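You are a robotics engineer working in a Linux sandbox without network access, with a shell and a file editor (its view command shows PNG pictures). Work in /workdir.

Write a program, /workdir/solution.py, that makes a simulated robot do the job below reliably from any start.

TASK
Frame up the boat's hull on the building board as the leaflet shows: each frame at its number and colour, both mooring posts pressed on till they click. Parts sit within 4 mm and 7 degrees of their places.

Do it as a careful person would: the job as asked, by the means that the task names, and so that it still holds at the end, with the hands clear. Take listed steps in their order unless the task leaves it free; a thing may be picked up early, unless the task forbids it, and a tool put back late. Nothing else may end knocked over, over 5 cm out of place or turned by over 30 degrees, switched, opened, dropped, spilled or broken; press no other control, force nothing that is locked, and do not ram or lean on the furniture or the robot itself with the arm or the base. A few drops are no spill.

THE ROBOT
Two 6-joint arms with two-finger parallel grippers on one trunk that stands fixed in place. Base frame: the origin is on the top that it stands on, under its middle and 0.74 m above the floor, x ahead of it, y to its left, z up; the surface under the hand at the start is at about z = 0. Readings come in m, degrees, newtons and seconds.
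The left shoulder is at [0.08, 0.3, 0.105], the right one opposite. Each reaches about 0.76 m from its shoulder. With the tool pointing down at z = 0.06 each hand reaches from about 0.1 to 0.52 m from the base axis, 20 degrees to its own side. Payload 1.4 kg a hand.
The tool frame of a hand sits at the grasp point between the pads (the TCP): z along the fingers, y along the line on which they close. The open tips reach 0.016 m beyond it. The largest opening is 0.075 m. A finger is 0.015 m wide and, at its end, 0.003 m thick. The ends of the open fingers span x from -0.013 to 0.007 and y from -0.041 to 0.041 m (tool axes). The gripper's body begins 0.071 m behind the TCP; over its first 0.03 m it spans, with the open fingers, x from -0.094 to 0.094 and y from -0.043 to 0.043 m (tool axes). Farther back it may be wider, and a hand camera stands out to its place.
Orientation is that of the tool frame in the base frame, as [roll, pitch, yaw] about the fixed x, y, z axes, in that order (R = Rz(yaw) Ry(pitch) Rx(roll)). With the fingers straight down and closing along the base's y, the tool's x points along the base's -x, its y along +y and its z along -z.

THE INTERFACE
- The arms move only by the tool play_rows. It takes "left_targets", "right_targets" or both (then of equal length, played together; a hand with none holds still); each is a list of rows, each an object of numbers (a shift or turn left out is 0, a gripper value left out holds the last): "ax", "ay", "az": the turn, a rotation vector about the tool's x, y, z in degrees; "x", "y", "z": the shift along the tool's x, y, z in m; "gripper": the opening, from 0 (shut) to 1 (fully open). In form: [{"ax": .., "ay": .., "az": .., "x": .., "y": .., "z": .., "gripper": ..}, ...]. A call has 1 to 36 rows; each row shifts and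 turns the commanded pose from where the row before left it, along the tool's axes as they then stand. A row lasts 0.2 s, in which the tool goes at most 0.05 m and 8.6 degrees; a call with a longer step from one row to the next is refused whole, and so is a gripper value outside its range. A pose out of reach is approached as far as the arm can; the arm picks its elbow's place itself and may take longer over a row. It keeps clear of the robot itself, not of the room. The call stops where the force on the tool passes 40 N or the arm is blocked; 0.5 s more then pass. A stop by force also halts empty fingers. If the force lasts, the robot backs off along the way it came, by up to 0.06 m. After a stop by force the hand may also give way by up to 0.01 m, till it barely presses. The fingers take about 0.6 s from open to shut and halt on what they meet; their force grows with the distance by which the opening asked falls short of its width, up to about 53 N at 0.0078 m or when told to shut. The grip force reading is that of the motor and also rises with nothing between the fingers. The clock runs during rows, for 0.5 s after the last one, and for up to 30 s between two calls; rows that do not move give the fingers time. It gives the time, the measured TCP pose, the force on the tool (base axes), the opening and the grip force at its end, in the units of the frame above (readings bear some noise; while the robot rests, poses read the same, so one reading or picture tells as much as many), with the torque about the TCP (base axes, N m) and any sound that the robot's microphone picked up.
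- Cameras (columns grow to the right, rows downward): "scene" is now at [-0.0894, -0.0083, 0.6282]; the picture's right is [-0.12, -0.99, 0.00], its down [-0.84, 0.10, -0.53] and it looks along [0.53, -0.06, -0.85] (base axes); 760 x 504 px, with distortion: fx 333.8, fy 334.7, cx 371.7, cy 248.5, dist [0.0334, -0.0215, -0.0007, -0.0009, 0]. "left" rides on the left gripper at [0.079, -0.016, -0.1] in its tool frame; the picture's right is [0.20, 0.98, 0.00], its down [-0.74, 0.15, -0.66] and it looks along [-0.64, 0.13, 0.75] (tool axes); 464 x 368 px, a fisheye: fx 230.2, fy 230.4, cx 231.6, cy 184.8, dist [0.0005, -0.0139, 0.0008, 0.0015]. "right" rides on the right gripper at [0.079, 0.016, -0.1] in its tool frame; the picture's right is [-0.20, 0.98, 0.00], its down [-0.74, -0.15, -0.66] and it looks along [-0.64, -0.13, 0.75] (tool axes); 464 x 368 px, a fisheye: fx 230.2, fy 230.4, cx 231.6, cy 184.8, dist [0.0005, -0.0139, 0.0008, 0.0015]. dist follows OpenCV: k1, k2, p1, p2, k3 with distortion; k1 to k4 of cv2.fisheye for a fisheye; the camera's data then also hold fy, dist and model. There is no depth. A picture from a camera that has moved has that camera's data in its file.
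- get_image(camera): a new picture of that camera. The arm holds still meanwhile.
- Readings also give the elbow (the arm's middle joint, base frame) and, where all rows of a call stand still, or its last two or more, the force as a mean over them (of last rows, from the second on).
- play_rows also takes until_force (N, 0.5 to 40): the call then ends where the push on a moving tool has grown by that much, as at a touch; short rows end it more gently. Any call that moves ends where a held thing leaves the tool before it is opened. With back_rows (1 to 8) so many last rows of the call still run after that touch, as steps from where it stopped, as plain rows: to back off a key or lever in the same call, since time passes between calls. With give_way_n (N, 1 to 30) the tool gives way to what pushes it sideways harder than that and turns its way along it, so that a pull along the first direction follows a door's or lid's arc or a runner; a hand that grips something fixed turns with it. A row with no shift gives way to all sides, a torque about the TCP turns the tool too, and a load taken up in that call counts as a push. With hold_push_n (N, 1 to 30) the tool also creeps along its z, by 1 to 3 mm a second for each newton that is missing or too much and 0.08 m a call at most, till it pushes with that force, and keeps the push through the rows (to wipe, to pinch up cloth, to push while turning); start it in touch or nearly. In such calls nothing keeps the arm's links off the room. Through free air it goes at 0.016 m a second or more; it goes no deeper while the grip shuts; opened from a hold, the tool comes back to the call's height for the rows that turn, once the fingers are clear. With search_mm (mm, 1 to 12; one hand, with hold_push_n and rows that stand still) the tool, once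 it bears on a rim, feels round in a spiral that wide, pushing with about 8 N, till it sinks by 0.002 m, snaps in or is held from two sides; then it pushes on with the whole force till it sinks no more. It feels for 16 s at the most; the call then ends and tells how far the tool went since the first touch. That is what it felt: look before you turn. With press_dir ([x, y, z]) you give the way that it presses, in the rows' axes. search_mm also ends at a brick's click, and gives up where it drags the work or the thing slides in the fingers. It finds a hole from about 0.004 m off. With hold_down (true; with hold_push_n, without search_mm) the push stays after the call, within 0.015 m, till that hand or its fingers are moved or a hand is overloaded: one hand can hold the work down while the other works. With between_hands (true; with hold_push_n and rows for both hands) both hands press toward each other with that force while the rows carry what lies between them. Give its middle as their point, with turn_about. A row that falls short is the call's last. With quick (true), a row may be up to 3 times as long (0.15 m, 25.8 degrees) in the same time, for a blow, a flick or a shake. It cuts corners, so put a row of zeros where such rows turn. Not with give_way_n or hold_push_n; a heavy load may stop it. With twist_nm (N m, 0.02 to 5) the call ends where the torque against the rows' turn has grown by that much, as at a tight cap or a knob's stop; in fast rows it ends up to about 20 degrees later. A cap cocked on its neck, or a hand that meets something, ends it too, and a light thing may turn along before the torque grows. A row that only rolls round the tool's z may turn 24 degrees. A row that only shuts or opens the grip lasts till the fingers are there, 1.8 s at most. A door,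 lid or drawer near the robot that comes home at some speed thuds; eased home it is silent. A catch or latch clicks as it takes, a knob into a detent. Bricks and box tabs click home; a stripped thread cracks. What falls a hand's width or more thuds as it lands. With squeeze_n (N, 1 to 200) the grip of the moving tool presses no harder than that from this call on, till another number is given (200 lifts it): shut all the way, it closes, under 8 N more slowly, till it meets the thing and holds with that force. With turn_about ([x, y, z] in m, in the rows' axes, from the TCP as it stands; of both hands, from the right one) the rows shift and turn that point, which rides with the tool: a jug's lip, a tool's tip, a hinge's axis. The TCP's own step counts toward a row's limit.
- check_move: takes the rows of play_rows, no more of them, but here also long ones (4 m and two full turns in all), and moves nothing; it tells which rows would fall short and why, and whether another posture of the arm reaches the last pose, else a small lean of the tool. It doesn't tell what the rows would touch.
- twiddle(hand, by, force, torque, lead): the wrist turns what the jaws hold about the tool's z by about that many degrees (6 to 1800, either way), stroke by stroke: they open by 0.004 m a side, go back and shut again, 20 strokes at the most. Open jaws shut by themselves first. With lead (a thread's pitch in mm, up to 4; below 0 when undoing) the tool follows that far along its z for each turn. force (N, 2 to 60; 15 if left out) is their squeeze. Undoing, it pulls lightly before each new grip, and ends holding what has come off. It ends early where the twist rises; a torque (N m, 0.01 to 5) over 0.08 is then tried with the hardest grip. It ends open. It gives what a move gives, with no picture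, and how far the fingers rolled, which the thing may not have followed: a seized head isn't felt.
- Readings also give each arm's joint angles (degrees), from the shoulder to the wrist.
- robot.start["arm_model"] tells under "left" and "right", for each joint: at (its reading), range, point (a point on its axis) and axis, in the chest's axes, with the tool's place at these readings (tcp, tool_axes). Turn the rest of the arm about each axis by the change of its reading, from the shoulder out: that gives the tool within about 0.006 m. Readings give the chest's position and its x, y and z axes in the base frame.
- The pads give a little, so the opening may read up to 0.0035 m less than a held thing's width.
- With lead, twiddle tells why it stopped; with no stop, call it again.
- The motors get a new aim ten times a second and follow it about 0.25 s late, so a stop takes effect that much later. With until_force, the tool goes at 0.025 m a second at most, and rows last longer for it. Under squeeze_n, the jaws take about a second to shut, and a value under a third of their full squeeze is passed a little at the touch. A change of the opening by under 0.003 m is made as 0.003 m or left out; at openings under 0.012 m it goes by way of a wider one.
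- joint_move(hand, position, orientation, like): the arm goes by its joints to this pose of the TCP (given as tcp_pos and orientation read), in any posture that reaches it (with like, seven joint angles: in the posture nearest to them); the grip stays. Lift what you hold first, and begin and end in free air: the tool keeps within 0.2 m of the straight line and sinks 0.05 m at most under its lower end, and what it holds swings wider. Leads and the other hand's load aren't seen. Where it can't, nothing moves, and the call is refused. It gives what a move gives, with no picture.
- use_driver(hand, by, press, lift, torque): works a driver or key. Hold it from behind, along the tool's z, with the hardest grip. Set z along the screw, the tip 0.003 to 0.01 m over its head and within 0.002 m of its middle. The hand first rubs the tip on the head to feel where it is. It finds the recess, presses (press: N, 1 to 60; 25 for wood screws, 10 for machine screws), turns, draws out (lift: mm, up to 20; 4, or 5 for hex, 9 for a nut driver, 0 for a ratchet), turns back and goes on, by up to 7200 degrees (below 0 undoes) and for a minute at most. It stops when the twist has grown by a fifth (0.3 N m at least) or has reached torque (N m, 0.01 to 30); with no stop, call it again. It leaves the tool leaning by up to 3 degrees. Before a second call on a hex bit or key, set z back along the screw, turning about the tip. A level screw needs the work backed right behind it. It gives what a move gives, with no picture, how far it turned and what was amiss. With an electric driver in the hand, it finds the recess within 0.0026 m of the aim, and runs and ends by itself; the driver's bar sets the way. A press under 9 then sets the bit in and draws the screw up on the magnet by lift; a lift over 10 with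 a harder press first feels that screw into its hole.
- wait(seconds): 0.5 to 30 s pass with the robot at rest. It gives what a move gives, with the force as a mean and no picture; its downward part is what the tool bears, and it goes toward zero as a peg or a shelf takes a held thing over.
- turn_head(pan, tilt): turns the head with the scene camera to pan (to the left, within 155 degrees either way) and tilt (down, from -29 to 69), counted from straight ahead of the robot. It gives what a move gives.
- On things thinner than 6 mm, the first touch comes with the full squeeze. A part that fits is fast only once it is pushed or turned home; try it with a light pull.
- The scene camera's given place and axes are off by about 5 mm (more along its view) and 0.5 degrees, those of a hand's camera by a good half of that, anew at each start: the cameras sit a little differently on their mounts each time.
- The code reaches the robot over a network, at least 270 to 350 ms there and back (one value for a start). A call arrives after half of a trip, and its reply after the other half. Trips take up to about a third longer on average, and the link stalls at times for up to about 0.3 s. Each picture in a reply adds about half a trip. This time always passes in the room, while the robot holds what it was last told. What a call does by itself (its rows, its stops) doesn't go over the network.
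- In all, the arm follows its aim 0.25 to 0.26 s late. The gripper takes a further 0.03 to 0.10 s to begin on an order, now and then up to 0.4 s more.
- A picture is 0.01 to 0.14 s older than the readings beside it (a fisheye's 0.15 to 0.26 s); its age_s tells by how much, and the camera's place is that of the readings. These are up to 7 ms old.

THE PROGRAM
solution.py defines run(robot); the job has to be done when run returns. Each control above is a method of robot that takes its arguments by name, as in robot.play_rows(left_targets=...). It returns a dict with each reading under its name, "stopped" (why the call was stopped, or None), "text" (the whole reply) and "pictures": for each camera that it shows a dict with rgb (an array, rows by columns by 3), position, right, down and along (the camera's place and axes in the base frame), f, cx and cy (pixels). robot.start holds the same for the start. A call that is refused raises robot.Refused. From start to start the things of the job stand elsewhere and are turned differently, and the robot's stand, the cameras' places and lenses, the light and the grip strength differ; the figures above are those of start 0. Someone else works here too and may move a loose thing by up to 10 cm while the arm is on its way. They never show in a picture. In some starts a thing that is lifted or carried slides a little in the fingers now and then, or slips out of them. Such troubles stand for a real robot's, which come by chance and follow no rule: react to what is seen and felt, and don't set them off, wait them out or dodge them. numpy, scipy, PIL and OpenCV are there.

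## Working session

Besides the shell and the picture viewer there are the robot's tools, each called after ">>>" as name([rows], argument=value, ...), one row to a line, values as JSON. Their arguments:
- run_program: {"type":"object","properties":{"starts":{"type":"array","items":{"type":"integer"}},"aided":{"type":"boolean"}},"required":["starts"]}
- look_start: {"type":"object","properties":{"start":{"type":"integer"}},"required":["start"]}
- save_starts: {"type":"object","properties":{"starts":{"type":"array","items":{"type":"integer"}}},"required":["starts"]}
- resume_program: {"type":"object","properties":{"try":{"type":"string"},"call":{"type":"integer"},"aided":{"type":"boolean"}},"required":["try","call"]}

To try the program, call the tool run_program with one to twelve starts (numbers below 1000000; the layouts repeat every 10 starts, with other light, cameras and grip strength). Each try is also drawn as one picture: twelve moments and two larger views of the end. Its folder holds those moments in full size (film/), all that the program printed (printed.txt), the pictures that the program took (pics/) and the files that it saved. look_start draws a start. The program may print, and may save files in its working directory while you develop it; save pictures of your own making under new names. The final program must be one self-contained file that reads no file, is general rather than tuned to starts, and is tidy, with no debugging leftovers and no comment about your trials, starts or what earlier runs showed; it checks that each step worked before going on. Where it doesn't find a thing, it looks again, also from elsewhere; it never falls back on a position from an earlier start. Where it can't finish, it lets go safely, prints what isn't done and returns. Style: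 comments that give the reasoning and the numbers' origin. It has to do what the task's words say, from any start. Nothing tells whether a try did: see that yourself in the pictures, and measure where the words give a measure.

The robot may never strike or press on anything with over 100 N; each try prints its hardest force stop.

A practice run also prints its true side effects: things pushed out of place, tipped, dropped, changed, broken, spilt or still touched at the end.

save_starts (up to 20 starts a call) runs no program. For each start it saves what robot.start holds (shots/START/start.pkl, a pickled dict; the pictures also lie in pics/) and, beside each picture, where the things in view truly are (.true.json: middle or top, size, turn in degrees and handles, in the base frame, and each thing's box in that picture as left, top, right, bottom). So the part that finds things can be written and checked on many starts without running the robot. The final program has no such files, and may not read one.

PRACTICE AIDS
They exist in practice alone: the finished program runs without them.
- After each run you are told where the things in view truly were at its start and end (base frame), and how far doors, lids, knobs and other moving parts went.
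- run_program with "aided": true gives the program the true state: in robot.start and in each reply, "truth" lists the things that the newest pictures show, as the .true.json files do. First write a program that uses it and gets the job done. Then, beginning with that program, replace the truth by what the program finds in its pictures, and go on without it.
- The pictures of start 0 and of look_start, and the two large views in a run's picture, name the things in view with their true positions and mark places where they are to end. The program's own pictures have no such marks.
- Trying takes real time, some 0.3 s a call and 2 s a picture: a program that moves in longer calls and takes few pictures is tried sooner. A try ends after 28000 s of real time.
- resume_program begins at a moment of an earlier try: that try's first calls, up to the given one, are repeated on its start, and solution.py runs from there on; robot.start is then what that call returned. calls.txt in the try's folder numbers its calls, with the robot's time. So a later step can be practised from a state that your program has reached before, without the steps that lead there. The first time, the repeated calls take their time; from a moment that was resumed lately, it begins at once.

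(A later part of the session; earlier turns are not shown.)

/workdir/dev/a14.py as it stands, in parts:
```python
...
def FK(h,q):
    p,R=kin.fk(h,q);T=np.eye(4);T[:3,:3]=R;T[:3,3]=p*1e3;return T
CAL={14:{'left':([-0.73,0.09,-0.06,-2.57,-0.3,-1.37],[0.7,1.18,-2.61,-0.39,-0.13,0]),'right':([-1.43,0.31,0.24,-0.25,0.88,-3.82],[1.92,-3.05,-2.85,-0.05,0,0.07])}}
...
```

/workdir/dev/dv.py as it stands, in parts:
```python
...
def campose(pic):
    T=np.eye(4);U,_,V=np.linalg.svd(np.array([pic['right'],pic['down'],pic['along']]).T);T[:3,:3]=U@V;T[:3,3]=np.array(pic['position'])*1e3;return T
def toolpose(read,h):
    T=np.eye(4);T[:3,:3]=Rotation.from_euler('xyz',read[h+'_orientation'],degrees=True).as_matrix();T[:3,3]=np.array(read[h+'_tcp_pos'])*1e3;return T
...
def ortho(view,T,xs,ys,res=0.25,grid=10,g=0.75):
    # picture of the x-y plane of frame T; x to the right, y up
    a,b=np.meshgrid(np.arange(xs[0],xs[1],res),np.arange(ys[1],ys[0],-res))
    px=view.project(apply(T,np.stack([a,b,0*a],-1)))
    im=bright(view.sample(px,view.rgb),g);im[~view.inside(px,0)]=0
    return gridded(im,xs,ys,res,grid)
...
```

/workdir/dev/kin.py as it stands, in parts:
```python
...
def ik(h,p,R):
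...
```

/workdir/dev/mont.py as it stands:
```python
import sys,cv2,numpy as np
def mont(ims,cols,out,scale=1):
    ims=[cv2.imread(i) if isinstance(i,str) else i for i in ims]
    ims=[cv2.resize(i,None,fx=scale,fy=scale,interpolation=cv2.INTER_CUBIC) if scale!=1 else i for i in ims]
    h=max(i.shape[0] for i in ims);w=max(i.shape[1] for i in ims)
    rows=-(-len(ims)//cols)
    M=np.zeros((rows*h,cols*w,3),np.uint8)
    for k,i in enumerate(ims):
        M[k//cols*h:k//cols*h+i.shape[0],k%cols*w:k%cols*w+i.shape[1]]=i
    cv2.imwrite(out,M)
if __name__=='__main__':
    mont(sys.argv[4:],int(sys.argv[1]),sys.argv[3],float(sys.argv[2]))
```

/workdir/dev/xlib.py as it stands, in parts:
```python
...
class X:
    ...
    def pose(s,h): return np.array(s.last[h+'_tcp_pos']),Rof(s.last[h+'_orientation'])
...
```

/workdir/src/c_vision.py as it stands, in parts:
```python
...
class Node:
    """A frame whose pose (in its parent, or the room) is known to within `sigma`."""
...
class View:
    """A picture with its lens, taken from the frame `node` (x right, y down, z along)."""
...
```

```bash
cd /workdir; cat src/c_vision.py dev/kin.py
```

```text
# ---------------------------------------------------------------- seeing
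# Every thing is a small 3D model.  Its pose is found by laying the model's edges
# on the picture's edges, which is good to a fraction of a pixel.

class Node:
    """A frame whose pose (in its parent, or the room) is known to within `sigma`."""

    def __init__(self, local, sigma=None, parent=None, shape=None, name=""):
        self.parent, self.shape, self.name = parent, shape, name
        self.expect(local, sigma)

    def expect(self, local, sigma=None):
        self.local, self.prior = local.copy(), local.copy()
        if sigma is not None:
            self.sigma = np.array(sigma, float)

    def world(self):
        return self.local if self.parent is None else self.parent.world() @ self.local

    def chain(self):
        return [self] + ([] if self.parent is None else self.parent.chain())


class View:
    """A picture with its lens, taken from the frame `node` (x right, y down, z along)."""

    def __init__(self, picture, node):
        self.node = node
        self.rgb = np.asarray(picture["rgb"], np.float32)
        self.focal = np.array([picture["f"], picture.get("fy", picture["f"])], float)
        self.centre = np.array([picture["cx"], picture["cy"]], float)
        self.dist = np.array(picture.get("dist", np.zeros(5)), float)
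        self.fisheye = picture.get("model") == "fisheye"
        self.smooth = cv2.GaussianBlur(self.rgb, (0, 0), 0.6)
        self.size = np.array(self.rgb.shape[1::-1])

    def lens(self, points):
        """Pixels of points given in the camera's frame."""
        k = self.dist
        if self.fisheye:
            radius = np.hypot(points[..., 0], points[..., 1]) + 1e-9
            angle = np.arctan2(radius, points[..., 2])
            s = np.minimum(angle, 1.6) ** 2
            scale = angle * (1 + s * (k[0] + s * (k[1] + s * (k[2] + s * k[3])))) / radius
            return points[..., :2] * scale[..., None] * self.focal + self.centre
        depth = np.maximum(points[..., 2], 1e-3)
        x, y = points[..., 0] / depth, points[..., 1] / depth
        s = np.minimum(x * x + y * y, 2.5)
        scale = 1 + s * (k[0] + s * (k[1] + s * k[4]))
        flat = np.stack([x * scale + 2 * k[2] * x * y + k[3] * (s + 2 * x * x),
                         y * scale + 2 * k[3] * x * y + k[2] * (s + 2 * y * y)], -1)
        return flat * self.focal + self.centre

    def project(self, points):
        return self.lens(apply(inv(self.node.world()), points))

    def rays(self, pixels):
        """Unit directions in the room of the given pixels (the lens undone by iteration)."""
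        wanted = (np.asarray(pixels, float) - self.centre) / self.focal
        flat = wanted.copy()
        for _ in range(5):
            radius = np.linalg.norm(flat, axis=-1, keepdims=True) + 1e-9
            angle = radius if self.fisheye else np.arctan(radius)
            local = np.concatenate([flat * np.sin(angle) / radius, np.cos(angle)], -1)
            flat += wanted - (self.lens(local) - self.centre) / self.focal
        return local @ self.node.world()[:3, :3].T

    def on_level(self, pixels, height):
        rays, eye = self.rays(pixels), self.node.world()[:3, 3]
        return eye + rays * ((height - eye[2]) / np.minimum(rays[..., 2:], -1e-3))

    def inside(self, pixels, rim=4):
        good = ((pixels > rim) & (pixels < self.size - 1 - rim)).all(-1)
        if self.fisheye:  # the image circle ends at 60 degrees
            good &= np.linalg.norm((pixels - self.centre) / self.focal, axis=-1) < 1.04 - rim / 230
        return good

    def sample(self, pixels, image=None):
        grid = pixels.astype(np.float32)
        return cv2.remap(self.smooth if image is None else image, grid[..., 0], grid[..., 1],
                         cv2.INTER_CUBIC, borderMode=cv2.BORDER_REPLICATE)


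def cast(eye, rays, bodies):
    """What each ray meets first: its distance, the paint and the solid's identity."""
    depth = np.where(rays[:, 2] < 0, (eye[2] + 0.5) / np.maximum(-rays[:, 2], 1e-6), 1e6)
    paint = np.full(len(rays), PAINT_INDEX["table"])
    owner = np.zeros(len(rays), np.int64)
    for body in bodies:
        back = inv(body.world())
        start, way = apply(back, eye), rays @ back[:3, :3].T
        way = np.where(np.abs(way) < 1e-9, 1e-9, way)
        near, far = body.shape.bounds(start, way)
        some = np.nonzero((near < far) & (far > 0) & (near < depth))[0]
        if not len(some):
            continue
        for index, solid in enumerate(body.shape.solids):
            hit = solid.hit(start, way[some])
            first = hit < depth[some]
            depth[some[first]] = hit[first]
            paint[some[first]] = solid.paint
            owner[some[first]] = id(body) + index
    return depth, paint, owner


def colour_match(one, other, paint_one, paint_other):
    """How well (0 to 1) the colours on an edge's two sides suit the paints expected there.

    Ratios of colours do not depend on the camera's cast, and hue ratios not on shade."""
    seen = np.log(one + 10) - np.log(other + 10)
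    wanted = (PAINT_LOG[paint_one] - PAINT_LOG[paint_other])[:, None]
    seen_light, wanted_light = seen.mean(-1), wanted.mean(-1)
    seen_hue, wanted_hue = seen - seen_light[..., None], wanted - wanted_light[..., None]
    size = np.linalg.norm(wanted_hue, axis=-1)
    shade = np.abs(seen_light - wanted_light)  # shaded faces also look warmer
    hue_error = np.linalg.norm(seen_hue - wanted_hue, axis=-1) / (0.12 + 0.5 * size + 0.15 * shade)
    light_error = shade / np.where(size > 0, 0.65 + 0.1 * np.abs(wanted_light), 1.0)
    return np.exp(-0.5 * (hue_error ** 2 + light_error ** 2))


class Edges:
    """The model edges that one view should show, and the picture's edges near each."""

    def __init__(self, view, targets, bodies, reach, spacing=3.0):
        self.view, self.targets = view, targets
        eye = view.node.world()[:3, 3]
        columns = [self.outline(index, body, eye, spacing) for index, body in enumerate(targets)]
        which, local, place, pixel, normal, owner, outer = map(np.concatenate, zip(*columns))
        distance = np.linalg.norm(place - eye, axis=1)
        keep = np.nonzero(cast(eye, unit(place - eye), bodies)[0] > distance - 0.2)[0]
        beside = [cast(eye, view.rays(pixel[keep] + side * 1.8 * normal[keep]), bodies) for side in (1, -1)]
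        own = [hit[2] == owner[keep] for hit in beside]
        # An edge counts where its solid shows beside it and nothing nearer crowds it.
        crowded = [~mine & (hit[0] < distance[keep] - 12) for mine, hit in zip(own, beside)]
        good = np.where(outer[keep], own[0] != own[1], own[0] & own[1]) & ~crowded[0] & ~crowded[1]
        keep = keep[good]
        self.which, self.local = which[keep], local[keep]
        self.pixel, self.normal = pixel[keep], normal[keep]
        self.paints = [hit[1][good] for hit in beside]
        self.search(reach)

    def outline(self, index, body, eye, spacing):
        shape, frame, view = body.shape, body.world(), self.view
        sight = apply(inv(frame), eye) - shape.points
        front = (shape.faces * sight[:, None]).sum(-1) > 0
        outer = front[:, 0] != front[:, 1]
        some = np.nonzero(outer | (front[:, 0] & shape.sharp))[0]
        place = apply(frame, shape.points[some])
        pixel = view.project(place)
        along = view.project(apply(frame, shape.points[some] + shape.along[some] * 0.1)) - pixel
        # Thin the points out to about one for every few pixels of edge.
        covered = np.cumsum(np.minimum(np.linalg.norm(along, axis=1) * 10 * shape.pitch[some] / spacing, 1))
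        good = view.inside(pixel) & (np.diff(np.floor(covered), prepend=0) > 0)
        some, along = some[good], unit(along[good])
        probe = place[good] + shape.faces[some].sum(1) @ frame[:3, :3].T * 0.03
        return (np.full(len(some), index), shape.points[some], probe, pixel[good],
                along[:, ::-1] * [1, -1], id(body) + shape.solid[some], outer[some])

    def search(self, reach):
        """Rate every edge that the picture has within `reach` pixels across each model edge."""
        self.offsets = np.arange(-reach - 2, reach + 2.01, 0.5)
        self.place = self.quality = np.zeros((len(self.pixel), 1))
        if not len(self.pixel):
            return
        line = self.pixel[:, None] + self.offsets[:, None] * self.normal[:, None]
        along = self.normal[:, None, ::-1] * [1, -1]
        colour = np.maximum(sum(self.view.sample(line + k * along) for k in (-1, 0, 1)) / 3, 0)
        slope = np.linalg.norm(colour[:, 2:] - colour[:, :-2], axis=-1)
        before, middle, after = slope[:, 2:-4], slope[:, 3:-3], slope[:, 4:-2]
        peak = (middle >= before) & (middle > after) & self.view.inside(line[:, 4:-4], 3)
        fine = 0.25 * (after - before) / np.maximum(2 * middle - before - after, 1e-6)
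        match = colour_match(colour[:, 8:], colour[:, :-8], *self.paints)
        contrast = middle / (np.linalg.norm(colour[:, 4:-4], axis=-1) * 0.05 + 3)
        quality = peak * match * contrast ** 2 / (1 + contrast ** 2)
        quality[self.paints[0] == self.paints[1]] *= 0.6  # grain and shade look like such edges
        best = np.argsort(-quality, axis=1)[:, :2 + int(reach) // 2]
        self.place = np.take_along_axis(self.offsets[4:-4] + np.clip(fine, -0.3, 0.3), best, 1)
        self.quality = np.take_along_axis(quality, best, 1)

    def linearise(self, free):
        """How far each model edge has moved across itself, and its slope by each free step."""
        place = np.zeros_like(self.local)
        for index, body in enumerate(self.targets):
            place[self.which == index] = apply(body.world(), self.local[self.which == index])
        pixel = self.view.project(place)
        slope = np.stack([((self.view.project(place + 0.01 * axis) - pixel) * self.normal).sum(1) * 100
                          for axis in np.eye(3)], 1)
        jacobian = np.zeros((len(place), 6 * len(free)))
        for k, node in enumerate(free):
            sign = np.array([node in body.chain() for body in self.targets], float)
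            sign = sign[self.which] - (node in self.view.node.chain())
            frame = node.world()
            twist = np.cross(place - frame[:3, 3], slope) * DEG
            jacobian[:, 6 * k:6 * k + 6] = np.hstack([slope @ frame[:3, :3], twist @ frame[:3, :3]]) * sign[:, None]
        return ((pixel - self.pixel) * self.normal).sum(1), jacobian

    def agreement(self, moved, width):
        return self.quality * np.exp(-0.5 * ((self.place - moved[..., None]) / width) ** 2)


EDGE_NOISE = 1.2  # px; more than a single point's scatter, since neighbours err alike


def settle(sets, free, widths):
    """Gauss-Newton steps with each point drawn to the edges near it; returns the information."""
    stiffness = np.concatenate([1 / node.sigma ** 2 for node in free])
    for width in widths:
        information = np.diag(stiffness)
        pull = -stiffness * np.concatenate([step_of(inv(node.prior) @ node.local) for node in free])
        for edges in sets:
            moved, jacobian = edges.linearise(free)
            share = edges.agreement(moved, width)
            share *= edges.quality.clip(0, 0.5) * 2 / (share.sum(1, keepdims=True) + 0.08)
            scaled = jacobian / max(EDGE_NOISE, width) ** 2
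            information += scaled.T @ (jacobian * share.sum(1)[:, None])
            pull += scaled.T @ (share * (edges.place - moved[:, None])).sum(1)
        for node, step in zip(free, np.linalg.solve(information, pull).reshape(-1, 6)):
            node.local = node.local @ pose(*step)
    return information


def merit(sets, free, width=1.0):
    """The edges' agreement with the picture, less the price of leaving the expected poses."""
    total = sum(edges.agreement(edges.linearise([])[0], width).max(1).sum() for edges in sets)
    return total - sum(((step_of(inv(node.prior) @ node.local) / node.sigma) ** 2).sum() for node in free)


def fit(views, targets, bodies, free, reach=8, tries=3):
    """Move the `free` nodes till the `targets` lie on the pictures; `bodies` may hide them."""
    sets = [Edges(view, targets, bodies, reach, 4.0) for view in views]
    if tries:
        # Draw poses from the uncertainty and start from the best, lest a wrong edge catch the model.
        sigma = np.concatenate([node.sigma for node in free])
        draws = np.random.default_rng(0).normal(size=(1200, len(sigma))) * np.linspace(0, 1.5, 1200)[:, None]
        score = -0.5 * (draws ** 2).sum(1)
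        for edges in sets:
            table = np.stack([edges.agreement(np.full(len(edges.pixel), at), 1 + reach / 8).max(1)
                              for at in edges.offsets], 1)
            column = (edges.linearise(free)[1] @ (draws * sigma).T - edges.offsets[0]) * 2 + 0.5
            score += np.take_along_axis(table, column.astype(int).clip(0, table.shape[1] - 1), 1).sum(0)
        start, results = [node.local for node in free], []
        for index in [0, *np.argsort(-score)[:tries]]:
            for node, local, step in zip(free, start, (draws[index] * sigma).reshape(-1, 6)):
                node.local = local @ pose(*step)
            settle(sets, free, [1 + reach / 5, 1 + reach / 8, 2, 1.5, 1.2])
            results.append((merit(sets, free), [node.local for node in free]))
        for node, local in zip(free, max(results, key=lambda result: result[0])[1]):
            node.local = local
    else:
        settle(sets, free, [2.5, 2, 1.5])
    for near, widths in ((5, [2, 1.5, 1.2]), (3, [1.2, 0.9, 0.8, 0.8])):
        sets = [Edges(view, targets, bodies, near) for view in views]
        information = settle(sets, free, widths)
    return Fit(sets, free, information)


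class Fit:
    """The outcome of a fit: how well each target is borne out, and how sure each pose is."""

    def __init__(self, sets, free, information):
        self.sets, self.free = sets, free
        self.covariance = np.linalg.inv(information)
        self.which = np.concatenate([edges.which for edges in sets])
        self.agreed = np.concatenate([edges.agreement(edges.linearise([])[0], 1.0).max(1) for edges in sets])
        self.telling = np.concatenate([edges.paints[0] != edges.paints[1] for edges in sets])

    def support(self, *bodies):
        """Share of the bodies' edges between two paints that the picture shows, and their number."""
        mine = np.isin(self.which, [self.sets[0].targets.index(body) for body in bodies]) & self.telling
        return float((self.agreed[mine] > 0.15).sum() / max(mine.sum(), 1)), int(mine.sum())

    def spread(self, node):
        k = 6 * self.free.index(node)
        return self.covariance[k:k + 6, k:k + 6]


import numpy as np
from scipy.spatial.transform import Rotation as Rot
def rx(a):
    c,s=np.cos(np.radians(a)),np.sin(np.radians(a)); return np.array([[1,0,0],[0,c,-s],[0,s,c]])
def ry(a):
    c,s=np.cos(np.radians(a)),np.sin(np.radians(a)); return np.array([[c,0,s],[0,1,0],[-s,0,c]])
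def rz(a):
    c,s=np.cos(np.radians(a)),np.sin(np.radians(a)); return np.array([[c,-s,0],[s,c,0],[0,0,1]])
DOWN=np.diag([-1.,1,-1])
SIDE={'left':1,'right':-1}
L1=0.264;L2=np.hypot(0.245,0.06);A2=np.degrees(np.arctan2(0.06,0.245));L3=0.074;WT=np.array([0.044,0,0.1663])
# q: pan (left positive), shoulder, elbow, wrist pitch, wrist side, roll
LO=np.array([-148,-88,2,-88,-88,-118.]);HI=np.array([148,118,175,88,88,118.])
def fk(h,q):
    b=np.array([0.06,0.3*SIDE[h],0.105]);Z=rz(q[0]);up=np.array([0,0,1.])
    p=b+Z@(np.array([0.02,0,0])+ry(q[1])@up*L1+ry(q[1]+q[2]-A2)@up*L2+ry(q[1]+q[2]+q[3])@up*L3)
    R=Z@ry(q[1]+q[2]+q[3]-180)@rx(q[4])@rz(q[5])@DOWN
    return p+R@WT,R
def ik(h,p,R):
    w=np.asarray(p)-R@WT-np.array([0.06,0.3*SIDE[h],0.105])
    q0=np.degrees(np.arctan2(w[1],w[0]))
    M=rz(-q0)@R@DOWN
    q4=np.degrees(np.arcsin(np.clip(-M[1,2],-1,1)));t=np.degrees(np.arctan2(M[0,2],M[2,2]))+180;q5=np.degrees(np.arctan2(M[1,0],M[1,1]))
    r=np.hypot(w[0],w[1])-0.02-L3*np.sin(np.radians(t));z=w[2]-L3*np.cos(np.radians(t))
    c=(r*r+z*z-L1*L1-L2*L2)/(2*L1*L2)
    if abs(c)>1: return None
    e=np.arccos(c)
    q1=np.degrees(np.arctan2(r,z)-np.arctan2(L2*np.sin(e),L1+L2*np.cos(e)));q2=np.degrees(e)+A2
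    return np.array([q0,q1,q2,t-q1-q2,q4,q5])
def margin(h,p,R):
    q=ik(h,p,R)
    if q is None: return -99
    return min((q-LO).min(),(HI-q).min(),q[2]-A2-15)
def down(head,pitch=0,roll=0): return rz(head)@ry(-pitch)@rx(roll)@DOWN
if __name__=='__main__':
    import pickle
    np.set_printoptions(precision=1,suppress=True,linewidth=170)
    for s in [0,8]:
        d=pickle.load(open(f'shots/{s}/start.pkl','rb'))
        for h in SIDE:
            R=Rot.from_euler('xyz',d[h+'_orientation'],degrees=True).as_matrix()
            q=ik(h,d[h+'_tcp_pos'],R);print(q,d[h+'_joint angles'],(fk(h,q)[0]-d[h+'_tcp_pos'])*1e3)
    print('least pitch for margin 3, right arm, heading 0')
    for z in [0.03,0.07,0.09,0.12,0.16,0.2]:
        print('z',z)
        for x in [0.40,0.45,0.5,0.55,0.6]:
            print('  x',x,[next((t for t in range(0,70,2) if margin('right',[x,y,z],down(0,t))>3),None) for y in [-0.4,-0.3,-0.2,-0.1,0,0.1,0.2]])
```

```bash
cd /workdir; cat dev/xlib.py dev/dv.py dev/a14.py dev/a4.py dev/show.py; cat dev/m_keel.py
```

```text
import pickle, time, os
LOG=[]
def Rof(rpy): return Rot.from_euler('xyz',rpy,degrees=True).as_matrix()
def rvec(R): return Rot.from_matrix(R).as_rotvec(degrees=True)
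class X:
    def __init__(s,robot):
        s.r=robot; s.last=robot.start; s.n=0
        s.cmd={h:s.pose(h) for h in('left','right')}
    def pose(s,h): return np.array(s.last[h+'_tcp_pos']),Rof(s.last[h+'_orientation'])
    def play(s,h,poses,grip=None,hold=0,**kw):
        rows=[];p0,R0=s.cmd[h]
        for p,R in poses:
            d=R0.T@(p-p0);rv=rvec(R0.T@R)
            rows.append(dict(x=d[0],y=d[1],z=d[2],ax=rv[0],ay=rv[1],az=rv[2]));p0,R0=p,R
            if grip is not None: rows[-1]['gripper']=grip
        rows=[{k:float(v) for k,v in r.items()} for r in rows]+[{}]*hold
        for i in range(0,len(rows),36):
            s.last=s.r.play_rows(**{h+'_targets':rows[i:i+36]},**kw)
            if s.last['stopped']: break
        s.cmd[h]=(p0,R0)
        q,Q=s.pose(h)
        print('go',h,np.round(p0,4),'err mm',np.round((q-p0)*1e3,1),'deg',np.round(rvec(Q@R0.T),1),'stop',s.last['stopped'],'t',s.last['time'],'F',s.last[h+'_force'],'w',s.last[h+'_width'],s.last[h+'_gripper_force'],[ (k,v) for k,v in s.last.items() if 'sound' in k or 'short' in k])
        if np.linalg.norm(q-p0)>0.012 or s.last['stopped']:
            print('DESYNC',[l for l in s.last['text'].split('\n') if not l.startswith(('left_','right_','chest','head','time'))],s.last[h+'_joint angles']); s.cmd[h]=(q,Q)
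        return s.last
    def line(s,h,p,R=None,step=0.03,astep=6,**kw):
        p=np.array(p,float);p0,R0=s.cmd[h]
        if R is None: R=R0
        rv=rvec(R0.T@R);n=int(max(1,np.ceil(np.linalg.norm(p-p0)/step),np.ceil(np.linalg.norm(rv)/astep)))
        return s.play(h,[(p0+(p-p0)*k/n,R0@Rot.from_rotvec(rv*k/n,degrees=True).as_matrix()) for k in range(1,n+1)],**kw)
    def go(s,h,p,R,zs=0.13,**kw):
        p=np.array(p,float);p0,R0=s.cmd[h]
        if margin(h,p,R)<1: print('UNREACHABLE',h,p,ik(h,p,R));return None
        qa,qb=ik(h,p0,R0),ik(h,p,R)
        def lifted(q,z):
            q=q.copy()
            while fk(h,q)[0][2]<z: q[1]-=0.2; 
            return q
        far=np.linalg.norm(p-p0)>0.03 or np.linalg.norm(rvec(R0.T@R))>10
        way=[qa]+([lifted(qa+(qb-qa)*t,zs) for t in np.linspace(0,1,7)] if far else [])+[qb]
        fine=[fk(h,a+(b-a)*t) for a,b in zip(way,way[1:]) for t in np.linspace(0,1,30)]
        out=[];pl,Rl=p0,R0
        for a in fine:
            if np.linalg.norm(a[0]-pl)>0.033 or np.linalg.norm(rvec(Rl.T@a[1]))>6.5: out.append(a);pl,Rl=a
        return s.play(h,out+[(p,R)],**kw)
    def view(s,h,T,head,pitch,d=0.16,off=18,tag='',zmin=0.0,**kw):
        R=down(head,pitch);v=rz(head)@ry(-(41-off+pitch))@np.array([0,0,-1.])
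        p=np.array(T)-v*d-R@np.array([0.079,-0.016*SIDE[h],-0.1])
        if p[2]<zmin: p-=v*(zmin-p[2])/-v[2]
        if s.go(h,p,R,hold=1,**kw) is not None: s.pic(h,tag)
    def pic(s,cam,tag=''):
        r=s.r.get_image(camera=cam)
        LOG.append(dict(tag=tag,cam=cam,pic=r['pictures'][cam],read={k:v for k,v in s.last.items() if k!='pictures'},truth=r.get('truth')))
        print('pic',len(LOG)-1,cam,tag)
        return r
    def save(s,name='log.pkl'):
        pickle.dump(LOG,open(name,'wb'))
import sys,pickle,glob,os
sys.path.insert(0,'/workdir/dev')
for f in ['a_base','b_shape','c_vision']: exec(open(f'/workdir/src/{f}.py').read())
from mont import mont
np.set_printoptions(precision=2,suppress=True,linewidth=170)
def campose(pic):
    T=np.eye(4);U,_,V=np.linalg.svd(np.array([pic['right'],pic['down'],pic['along']]).T);T[:3,:3]=U@V;T[:3,3]=np.array(pic['position'])*1e3;return T
def toolpose(read,h):
    T=np.eye(4);T[:3,:3]=Rotation.from_euler('xyz',read[h+'_orientation'],degrees=True).as_matrix();T[:3,3]=np.array(read[h+'_tcp_pos'])*1e3;return T
def bright(rgb,g=0.75): return (255*(np.clip(rgb,0,255)[...,::-1]/255.)**g).astype(np.uint8)
def overlay(view,targets,bodies,sc=2,crop=None,label=''):
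    im=cv2.resize(bright(view.rgb),None,fx=sc,fy=sc,interpolation=cv2.INTER_CUBIC)
    e=Edges(view,targets,bodies,3,2.5)
    a=e.agreement(np.zeros(len(e.pixel)),1.0).max(1)
    for p,q in zip(e.pixel,a):
        cv2.circle(im,tuple(np.round(((p+0.5)*sc-0.5)*16).astype(int)),14,(0,255,0) if q>0.15 else (0,0,255),-1,cv2.LINE_AA,4)
    if crop: im=im[:int(crop*sc)]
    cv2.putText(im,label,(5,18),0,0.55,(0,255,255),2)
    return im
def ortho(view,T,xs,ys,res=0.25,grid=10,g=0.75):
    # picture of the x-y plane of frame T; x to the right, y up
    a,b=np.meshgrid(np.arange(xs[0],xs[1],res),np.arange(ys[1],ys[0],-res))
    px=view.project(apply(T,np.stack([a,b,0*a],-1)))
    im=bright(view.sample(px,view.rgb),g);im[~view.inside(px,0)]=0
    return gridded(im,xs,ys,res,grid)
def gridded(im,xs,ys,res,grid):
    o=im.copy()
    if grid:
        for x in np.arange(np.ceil(xs[0]/grid)*grid,xs[1],grid):
            k=int(round((x-xs[0])/res));cv2.line(o,(k,0),(k,o.shape[0]),(255,255,0),1)
        for y in np.arange(np.ceil(ys[0]/grid)*grid,ys[1],grid):
            k=int(round((ys[1]-y)/res));cv2.line(o,(0,k),(o.shape[1],k),(255,255,0),1)
        im=cv2.addWeighted(im,0.75,o,0.25,0)
        for x in np.arange(np.ceil(xs[0]/grid)*grid,xs[1],grid): cv2.putText(im,'%d'%x,(int((x-xs[0])/res)-8,12),0,0.38,(255,255,255),1)
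        for y in np.arange(np.ceil(ys[0]/grid)*grid,ys[1],grid): cv2.putText(im,'%d'%y,(0,int((ys[1]-y)/res)+4),0,0.38,(255,255,255),1)
    return im
XZ=pose(ax=90)   # frame whose x,y are the parent's x,z
YZ=np.array([[0,0,1,0],[1,0,0,0],[0,1,0,0],[0,0,0,1.]])
def shapefit(make,P,names,sets_fn,free,iters=3):
    """make(P)->{body:[solids]}; fits the named params with the free nodes"""
    def build(P):
        return {b:Shape(s) for b,s in make(P).items()}
    for it in range(iters):
        for b,s in build(P).items(): b.shape=s
        sets=sets_fn()
        # per-sample derivative of the local point by each param: via edge ends
        def ends(P):
            return {b:np.array([(e[0],e[1]) for so in s for e in so.edges()]) for b,s in make(P).items()}
        E0=ends(P);dE=[]
        for n in names:
            Q=dict(P);Q[n]+=0.01;E1=ends(Q);dE.append({b:(E1[b]-E0[b])/0.01 for b in E0})
        D=[]
        for e in sets:
            d=np.zeros((len(e.local),len(names),3))
            for i,b in enumerate(e.targets):
                if b not in E0: continue
                m=np.nonzero(e.which==i)[0]
                if not len(m): continue
                A=E0[b][:,0];V=E0[b][:,1]-A
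                t=(((e.local[m][:,None]-A)*V).sum(-1)/(V*V).sum(-1)).clip(0,1)
                k=np.linalg.norm(A+t[...,None]*V-e.local[m][:,None],axis=-1).argmin(1);t=t[np.arange(len(m)),k][:,None]
                for j in range(len(names)): d[m,j]=dE[j][b][k,0]*(1-t)+dE[j][b][k,1]*t
            D.append(d)
        tot=np.zeros(len(names))
        for width in [2,1.5,1,0.8,0.8]:
            st=np.concatenate([1/n.sigma**2 for n in free]+[np.full(len(names),1/3.**2)])
            H=np.diag(st);g=-st*np.concatenate([step_of(inv(n.prior)@n.local) for n in free]+[tot])
            for e,d in zip(sets,D):
                if not len(e.local): continue
                moved,J=e.linearise(free);Js=np.zeros((len(moved),len(names)));l0=e.local
                G=[]
                for ax in np.eye(3):
                    e.local=l0+0.01*ax;G.append((e.linearise([])[0]-moved)/0.01)
                e.local=l0;Js=(d*np.stack(G,1)[:,None]).sum(-1);J=np.hstack([J,Js])
                sh=e.agreement(moved,width);sh*=e.quality.clip(0,.5)*2/(sh.sum(1,keepdims=True)+0.08)
                H+=J.T@(J*sh.sum(1)[:,None]);g+=J.T@(sh*(e.place-moved[:,None])).sum(1)
            x=np.linalg.solve(H,g)
            for n,s in zip(free,x[:6*len(free)].reshape(-1,6)): n.local=n.local@pose(*s)
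            dx=x[6*len(free):];tot+=dx
            for e,d in zip(sets,D): e.local=e.local+(d*dx[:,None]).sum(1)
        for n,v in zip(names,tot): P[n]+=v
    for b,s in build(P).items(): b.shape=s
    sd=np.sqrt(np.diag(np.linalg.inv(H)))[6*len(free):]
    print(', '.join(f'{n}={P[n]:.2f}({s:.2f})' for n,s in zip(names,sd)))
    return P
COL=['red','yellow','green','blue','pink','orange','purple','black']
from dv import *
import kin
def FK(h,q):
    p,R=kin.fk(h,q);T=np.eye(4);T[:3,:3]=R;T[:3,3]=p*1e3;return T
CAL={14:{'left':([-0.73,0.09,-0.06,-2.57,-0.3,-1.37],[0.7,1.18,-2.61,-0.39,-0.13,0]),'right':([-1.43,0.31,0.24,-0.25,0.88,-3.82],[1.92,-3.05,-2.85,-0.05,0,0.07])}}
def tool14(read,h):
    T=toolpose(read,h);return FK(h,kin.ik(h,T[:3,3]/1e3,T[:3,:3])+CAL[14][h][0])
def view14(e,sig=[2,2,2,.5,.5,.5]):
    h=e['cam'];t=Node(tool14(e['read'],h),sig);return View(e['pic'],Node(pose(*CAL[14][h][1])@inv(toolpose(e['read'],h))@campose(e['pic']),parent=t)),t
L6=pickle.load(open('/workdir/runs/006_start14/log.pkl','rb'));L5=pickle.load(open('/workdir/runs/005_start14/log.pkl','rb'))
from m_keel import *
from scipy.optimize import least_squares
L4=pickle.load(open('/workdir/runs/004_start4/log.pkl','rb'))
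if not os.path.exists('../tmp/cal4.pkl'):
    B=Node(pose(490.3,-0.5,0,az=-90),shape=Shape(board(PB)));D=[]
    for e in L4[19:33]:
        C=campose(e['pic']);T=toolpose(e['read'],e['cam']);t=Node(T,[6,6,6,3,3,3]);v=View(e['pic'],Node(inv(T)@C,parent=t))
        for r in (30,12): f=fit([v],[B],[B]+fingers(e['read'],e['cam'],t),[t],reach=r)
        D.append(dict(h=e['cam'],read=T,true=t.local,cov=f.spread(t)))
    pickle.dump(D,open('../tmp/cal4.pkl','wb'))
import sys,pickle,cv2,numpy as np
sys.path.insert(0,'/workdir/dev')
from mont import mont
L=pickle.load(open(sys.argv[1]+'/log.pkl','rb'))
cols=int(sys.argv[2]);sc=float(sys.argv[3]);ims=[]
crop=int(sys.argv[4])
for i in sys.argv[5:]:
    e=L[int(i)];im=e['pic']['rgb'][...,::-1]
    im=(255*(im/255.)**0.75).astype(np.uint8)
    if e['cam']!='scene': im=im[:crop]
    im=cv2.resize(im,None,fx=sc,fy=sc,interpolation=cv2.INTER_CUBIC)
    cv2.putText(im,f"{i} {e['tag']}",(5,20),0,0.6,(0,255,255),2);ims.append(im)
mont(ims,cols,'/workdir/tmp/a.png')
from a14 import *
from m_fing import finger,PF
from m_board import board
PB=dict(L=220,W=60,H=16.5,pw=8,p0=-28.7,p1=-40.8,s0=2.8,s1=14,b0=156,b1=176,c0=148,c1=168,bi=4,bo=16.8,bh=38.6,t0=-190.7,t1=-203.7,tw=15,th=58.5,r0=181,r1=195.6,rw=14.8,rh=25.4)
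PF.update(x=7.3,t0=.7,t1=6.7,z1=-15.7,t2=23.5,z2=-55,f0=-9.7,f1=-49,zf=-46,g=.8,tip=17)
def fingers(read,h,t): return [Node(pose(y=s*read[h+'_width']*500),parent=t,shape=Shape(finger(PF,s))) for s in(1,-1)]
PK=dict(x0=-190,h=40.3,sw=2.3,sd=20.3,ch=1.2,cz=3,xs=-152,xb=152,H=66.4,ta=-168,tb=168,tw=9,tz=70.4,pr=2.76,pz=81,b0=180,b1z=10.5,b2=194.3,b2z=29,b3=203.4,b3z=49.5,b4=207,t=3,
  p0=-125,p1=125,q0=-90,q1=19,ph=8,rw=10,rr=-22,rh=18,k0=109,k1=124,ki=4,ko=12,kh=20,sl=137,sy=4,sz=10)
def keel(P):
    g=type('P',(),P);o=[(g.x0,0),(g.x0,g.H),(g.ta-g.tw,g.H),(g.ta-g.tw,g.tz),(g.ta+g.tw,g.tz),(g.ta+g.tw,g.H),(g.xs,g.H),(g.xs,g.h)]
    for x in range(-140,141,40): o+=[(x-g.sw-g.ch,g.h),(x-g.sw,g.h-g.cz),(x-g.sw,g.sd),(x+g.sw,g.sd),(x+g.sw,g.h-g.cz),(x+g.sw+g.ch,g.h)]
    o+=[(g.xb,g.h),(g.xb,g.H),(g.tb-g.tw,g.H),(g.tb-g.tw,g.tz),(g.tb+g.tw,g.tz),(g.tb+g.tw,g.H),(g.b4,g.H),(g.b3,g.b3z),(g.b2,g.b2z),(g.b0,g.b1z),(g.b0,0)]
    return [Solid(o,1,-g.t,g.t,'wood'),rod(g.ta,g.pr,g.tz,g.pz,'wood'),rod(g.tb,g.pr,g.tz,g.pz,'wood')]
def stand(P):
    g=type('P',(),P);S=[box((g.p0,g.p1),(g.q0,g.q1),(0,g.ph),'wood')]
    for s in(1,-1):
        S+=[box((s*g.k1,s*(g.k1-g.rw)),(g.q0+0.01,g.rr),(g.ph,g.rh),'wood')]+[box((s*g.k0,s*g.k1),(u*g.ki,u*g.ko),(g.ph,g.kh),'wood') for u in(1,-1)]
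    return S
def stringer(P):
    g=type('P',(),P);return [box((-g.sl,g.sl),(-g.sy,g.sy),(0,g.sz),'cedar')]
if __name__=='__main__':
    B=Node(pose(490.3+3.7+2,3,0,az=-91),[3,3,.01,.01,.01,1],shape=Shape(board(PB)))
    ST=Node(pose(277,219,0,az=-91),[5,5,.01,.01,.01,1],shape=Shape(stand(PK)))
    K=Node(pose(z=8),[2,.3,.01,1,.01,.1],parent=ST,shape=Shape(keel(PK)))
    S=[Node(pose(x,y,18),[3,2,.01,.01,.01,.3],parent=ST,shape=Shape(stringer(PK))) for x,y in((7.5,-39),(1.5,-79))]
    ST.expect(pose(283.8,210.6,0,az=-90.6));K.expect(pose(-4,0,8))
    views=[];tools=[];fs=[]
    for i in range(1,14):
        v,t=view14(L6[i],[3,3,3,.6,.6,.6]);views.append(v);tools.append(t);fs.append(fingers(L6[i]['read'],'left',t))
    T=[K,ST,B]+S
    B.expect(pose(495.2,-5.7,0,az=-91.1))
    for v,t,f in zip(views,tools,fs): fit([v],T,T+f,[t],reach=12)
    print([step_of(n.local) for n in T])
    shapefit(lambda P:{K:keel(P),ST:stand(P),S[0]:stringer(P),S[1]:stringer(P)},PK,[k for k in PK if k not in('ph',)],lambda:[Edges(v,T,T+f,7) for v,f in zip(views,fs)],tools+T,6)
    print([step_of(n.local) for n in T])
    ims=[overlay(views[i],T,T+fs[i],1.7,200) for i in (2,5,9,10)]
    if 0: ims+=[ortho(views[i],K.world()@pose(y=-3)@XZ,xs,(25,85),1/6,10,0.6) for i,xs in ((0,(-200,-70)),(4,(80,210)))]
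    mont(ims,2,'../tmp/a.png')
```

```bash
cd /workdir; cat dev/m_fing.py dev/m_board.py | head -70; python3 dev/show.py runs/004_start4 3 1.15 260 47 48 49 50 51 52 53 54 55 56 57 58; cat shots/4/pics/*scene*.true.json | head -c 5000
```

```text
from a14 import *
PF=dict(x=5,t0=1.5,t1=6.3,z1=-11,t2=23,z2=-50,f0=-7,f1=-50,zf=-30,g=0,tip=16,i1=2.)
def finger(P,s):
    g=type('P',(),P)
    return [Solid([(s*g.g,g.tip),(s*(g.g+g.t0),g.tip),(s*g.t1,g.z1),(s*g.t2,g.z2),(s*g.t2,-62),(s*g.g,-62)],0,g.x-1,g.x,'hand'),
            Solid([(g.x-1,g.tip),(g.f0,g.tip),(g.f1,g.zf),(-94,-55),(-94,-62),(g.x-1,-62)],1,*sorted((s*g.g,s*(g.g+1))),'hand')]
if __name__=='__main__':
    sets=[];F=[];free=[]
    for h,es in (('left',L5[26:31]+L6[26:31]),('right',L5[59:64])):
        t=Node(tool14(es[0]['read'],h));m=view14(es[0])[0].node.local;cam=Node(m,[1,1,1,.2,.2,.2],parent=t);free.append(cam)
        for e in es:
            w=e['read'][h+'_width']*500
            fs=[Node(pose(y=s*w),parent=t,shape=Shape(finger(PF,s))) for s in(1,-1)];F+=[(f,s) for f,s in zip(fs,(1,-1))]
            sets.append((View(e['pic'],cam),fs))
    def mk():
        S=[Edges(v,fs,fs,5) for v,fs in sets]
        for e in S:
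            bad=(e.paints[0]==e.paints[1])|(e.local[:,2]<-57);e.quality[bad]=0
        return S
    shapefit(lambda P:{f:finger(P,s) for f,s in F},PF,[k for k in PF if k not in('i1',)],mk,free,4)
    for c in free: print(step_of(c.local@inv(c.prior)))
    mont([overlay(v,fs,fs,2.2)[250:640,250:800] for v,fs in (sets[0],sets[2],sets[4],sets[10],sets[12],sets[14])],3,'../tmp/a.png')
from dv import *
import time
PB=dict(L=220,W=60,H=16,pw=8,p0=-28,p1=-40,s0=3,s1=14,b0=150,b1=170,c0=150,c1=170,bi=3.5,bo=16,bh=40,t0=-190,t1=-200,tw=15,th=60,r0=182,r1=194,rw=15,rh=26)
def board(P):
    g=type('P',(),P)
    S=[box((-g.L,g.L),(-g.W,g.W),(0,g.H),'white')]
    for k,c in enumerate(COL):
        x=-140+40*k
        S+=[box((x-g.pw,x+g.pw),(g.p0,g.p1),(g.H-0.5,g.H+0.1),c),box((x-g.pw,x+g.pw),(-g.W-0.1,-g.W+0.5),(g.s0,g.s1),c)]
    for s in(1,-1):
        S+=[box((-g.b0,-g.b1),(s*g.bi,s*g.bo),(g.H,g.bh),'wood'),box((g.c0,g.c1),(s*g.bi,s*g.bo),(g.H,g.bh),'wood')]
    S+=[box((g.t0,g.t1),(-g.tw,g.tw),(g.H,g.th),'wood'),box((g.r0,g.r1),(-g.rw,g.rw),(g.H,g.rh),'red')]
    return S
if __name__=='__main__':
    L=pickle.load(open('/workdir/runs/004_start4/log.pkl','rb'))
    B=Node(pose(492,-2,0,az=-90),[5,5,.01,.01,.01,1],shape=Shape(board(PB)))
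    views=[];tools=[]
    for i in [0]+list(range(19,33)):
        e=L[i];C=campose(e['pic'])
        if i==0: t=Node(C,[3,3,4,.5,.5,.5]);v=View(e['pic'],t)
        else:
            T=toolpose(e['read'],e['cam']);t=Node(T,[6,6,6,3,3,3]);v=View(e['pic'],Node(inv(T)@C,parent=t))
        t0=time.time()
        for r in (30,12): f=fit([v],[B],[B],[t],reach=r if i else 6)
        print(i,e['cam'],step_of(inv(t.prior)@t.local),f.support(B),time.time()-t0)
        views.append(v);tools.append(t)
    shapefit(lambda P:{B:board(P)},PB,list(PB),lambda:[Edges(v,[B],[B],6) for v in views],tools+[B],4)
    for t in tools: print(step_of(inv(t.prior)@t.local))
    print(step_of(B.local))
    mont([overlay(v,[B],[B],1.2,260) for v in views[1:13]],3,'/workdir/tmp/a.png')
{"time_s": 0.0, "things": [{"name": "plywood keel", "centre": [0.274, 0.208, 0.049], "size": [0.397, 0.006, 0.081], "yaw": -90.0, "tilt": 0, "foot_top_z": [0.008, 0.089], "box": [99, 315, 342, 361]}, {"name": "hull frame", "centre": [0.182, -0.176, 0.04], "size": [0.11, 0.004, 0.06], "yaw": -96.0, "tilt": 0, "foot_top_z": [0.01, 0.07], "box": [425, 359, 495, 377]}, {"name": "hull frame", "centre": [0.228, -0.181, 0.04], "size": [0.078, 0.004, 0.06], "yaw": -96.0, "tilt": 0, "foot_top_z": [0.01, 0.07], "box": [432, 333, 480, 350]}, {"name": "hull frame", "centre": [0.274, -0.186, 0.04], "size": [0.086, 0.004, 0.06], "yaw": -96.0, "tilt": 0, "foot_top_z": [0.01, 0.07], "box": [428, 310, 477, 326]}, {"name": "hull frame", "centre": [0.32, -0.191, 0.04], "size": [0.114, 0.004, 0.06], "yaw": -96.0, "tilt": 0, "foot_top_z": [0.01, 0.07], "box": [417, 288, 480, 308]}, {"name": "hull frame", "centre": [0.278, -0.333, 0.04], "size": [0.094, 0.004, 0.06], "yaw": -87.0, "tilt": 0, "foot_top_z": [0.01, 0.07], "box": [504, 298, 558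, 322]}, {"name": "hull frame", "centre": [0.324, -0.331, 0.04], "size": [0.066, 0.004, 0.06], "yaw": -87.0, "tilt": 0, "foot_top_z": [0.01, 0.07], "box": [504, 279, 539, 299]}, {"name": "hull frame", "centre": [0.369, -0.329, 0.04], "size": [0.106, 0.004, 0.06], "yaw": -87.0, "tilt": 0, "foot_top_z": [0.01, 0.07], "box": [483, 259, 539, 284]}, {"name": "hull frame", "centre": [0.415, -0.326, 0.04], "size": [0.1, 0.004, 0.06], "yaw": -87.0, "tilt": 0, "foot_top_z": [0.01, 0.07], "box": [478, 243, 527, 267]}, {"name": "motor bed", "centre": [0.3, -0.508, 0.016], "size": [0.033, 0.036, 0.032], "yaw": -77.0, "tilt": 0, "foot_top_z": [0.0, 0.032]}, {"name": "servo bed", "centre": [0.356, -0.45, 0.016], "size": [0.033, 0.036, 0.031], "yaw": -111.0, "tilt": 0, "foot_top_z": [0.0, 0.031], "box": [554, 268, 571, 293]}, {"name": "ballast saddle", "centre": [0.515, -0.454, 0.012], "size": [0.033, 0.036, 0.024], "yaw": -84.0, "tilt": 0, "foot_top_z": [0.0, 0.024], "box": [526, 218, 548, 238]}, {"name": "deck stringer", "centre": [0.195, 0.211, 0.023], "size": [0.274, 0.008, 0.01], "yaw": -90.0, "tilt": 0, "foot_top_z": [0.018, 0.028], "box": [131, 375, 307, 401]}, {"name": "deck stringer", "centre": [0.235, 0.205, 0.023], "size": [0.274, 0.008, 0.01], "yaw": -90.0, "tilt": 0, "foot_top_z": [0.018, 0.028], "box": [143, 353, 311, 376]}, {"name": "pointed foredeck", "centre": [0.614, -0.318, 0.008], "size": [0.115, 0.09, 0.016], "yaw": -91.0, "tilt": 0, "foot_top_z": [0.0, 0.016], "box": [441, 195, 490, 220]}, {"name": "rounded afterdeck", "centre": [0.493, 0.331, 0.008], "size": [0.098, 0.098, 0.016], "yaw": -125.0, "tilt": 0, "foot_top_z": [0.0, 0.016], "box": [167, 248, 223, 288]}]}
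```

View /workdir/tmp/a.png

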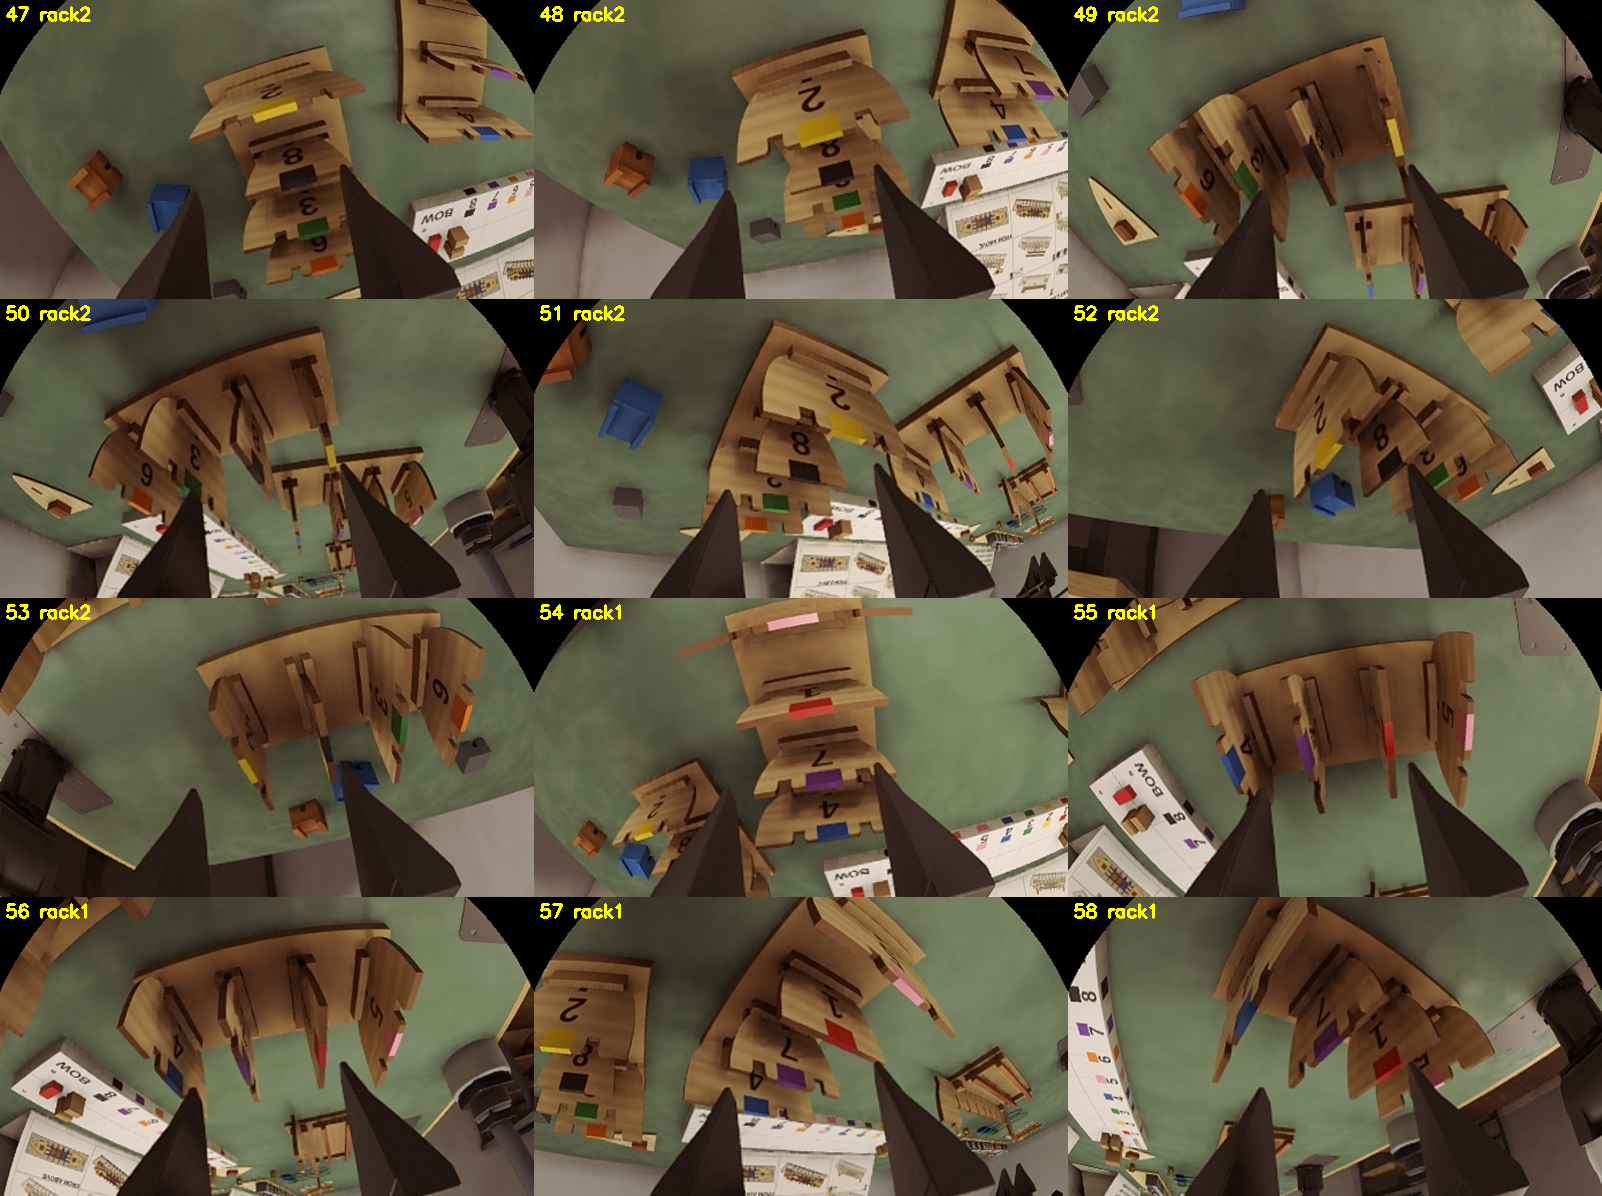

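View /workdir/start0/pics/000_scene.png

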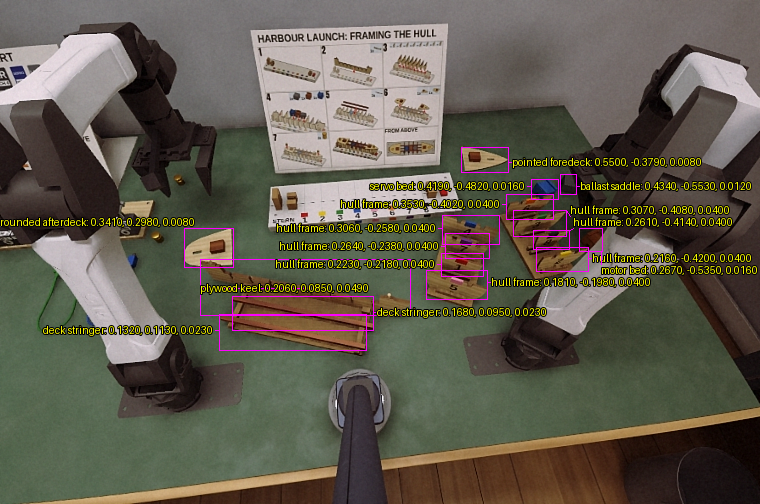

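```bash
cd /workdir/dev; cat > a4.py <<'E'
from m_keel import *
L4=pickle.load(open('/workdir/runs/004_start4/log.pkl','rb'))
CAL[4]={'left':([-0.98,-0.44,0.6,-2.96,-0.18,-1.21],[1.32,5.06,-0.49,-0.32,0.13,-0.04]),'right':([-1.41,-0.79,1.2,-0.52,0.52,-4.14],[-1.43,-0.41,5.62,0.2,0.21,0.04])}
def view4(e,sig=[2,2,2,.5,.5,.5]):
    h=e['cam'];T=toolpose(e['read'],h);t=Node(FK(h,kin.ik(h,T[:3,3]/1e3,T[:3,:3])+CAL[4][h][0]),sig)
    return View(e['pic'],Node(pose(*CAL[4][h][1])@inv(T)@campose(e['pic']),parent=t)),t
E
cat > t7.py <<'E'
from a4 import *
ims=[]
for i,(x,y,yaw) in ((48,(278,-333,-87)),(51,(278,-333,-87)),(57,(228,-181,-96)),(58,(320,-191,-96))):
    v,t=view4(L4[i]);ims.append(ortho(v,pose(x,y,10,az=yaw)@pose(y=-2 if i!=58 else 2)@XZ,(-65,65),(-15,70),1/6,10,0.6))
mont(ims,2,'../tmp/a.png')
E
python3 t7.py
```

```text
(no output)
```

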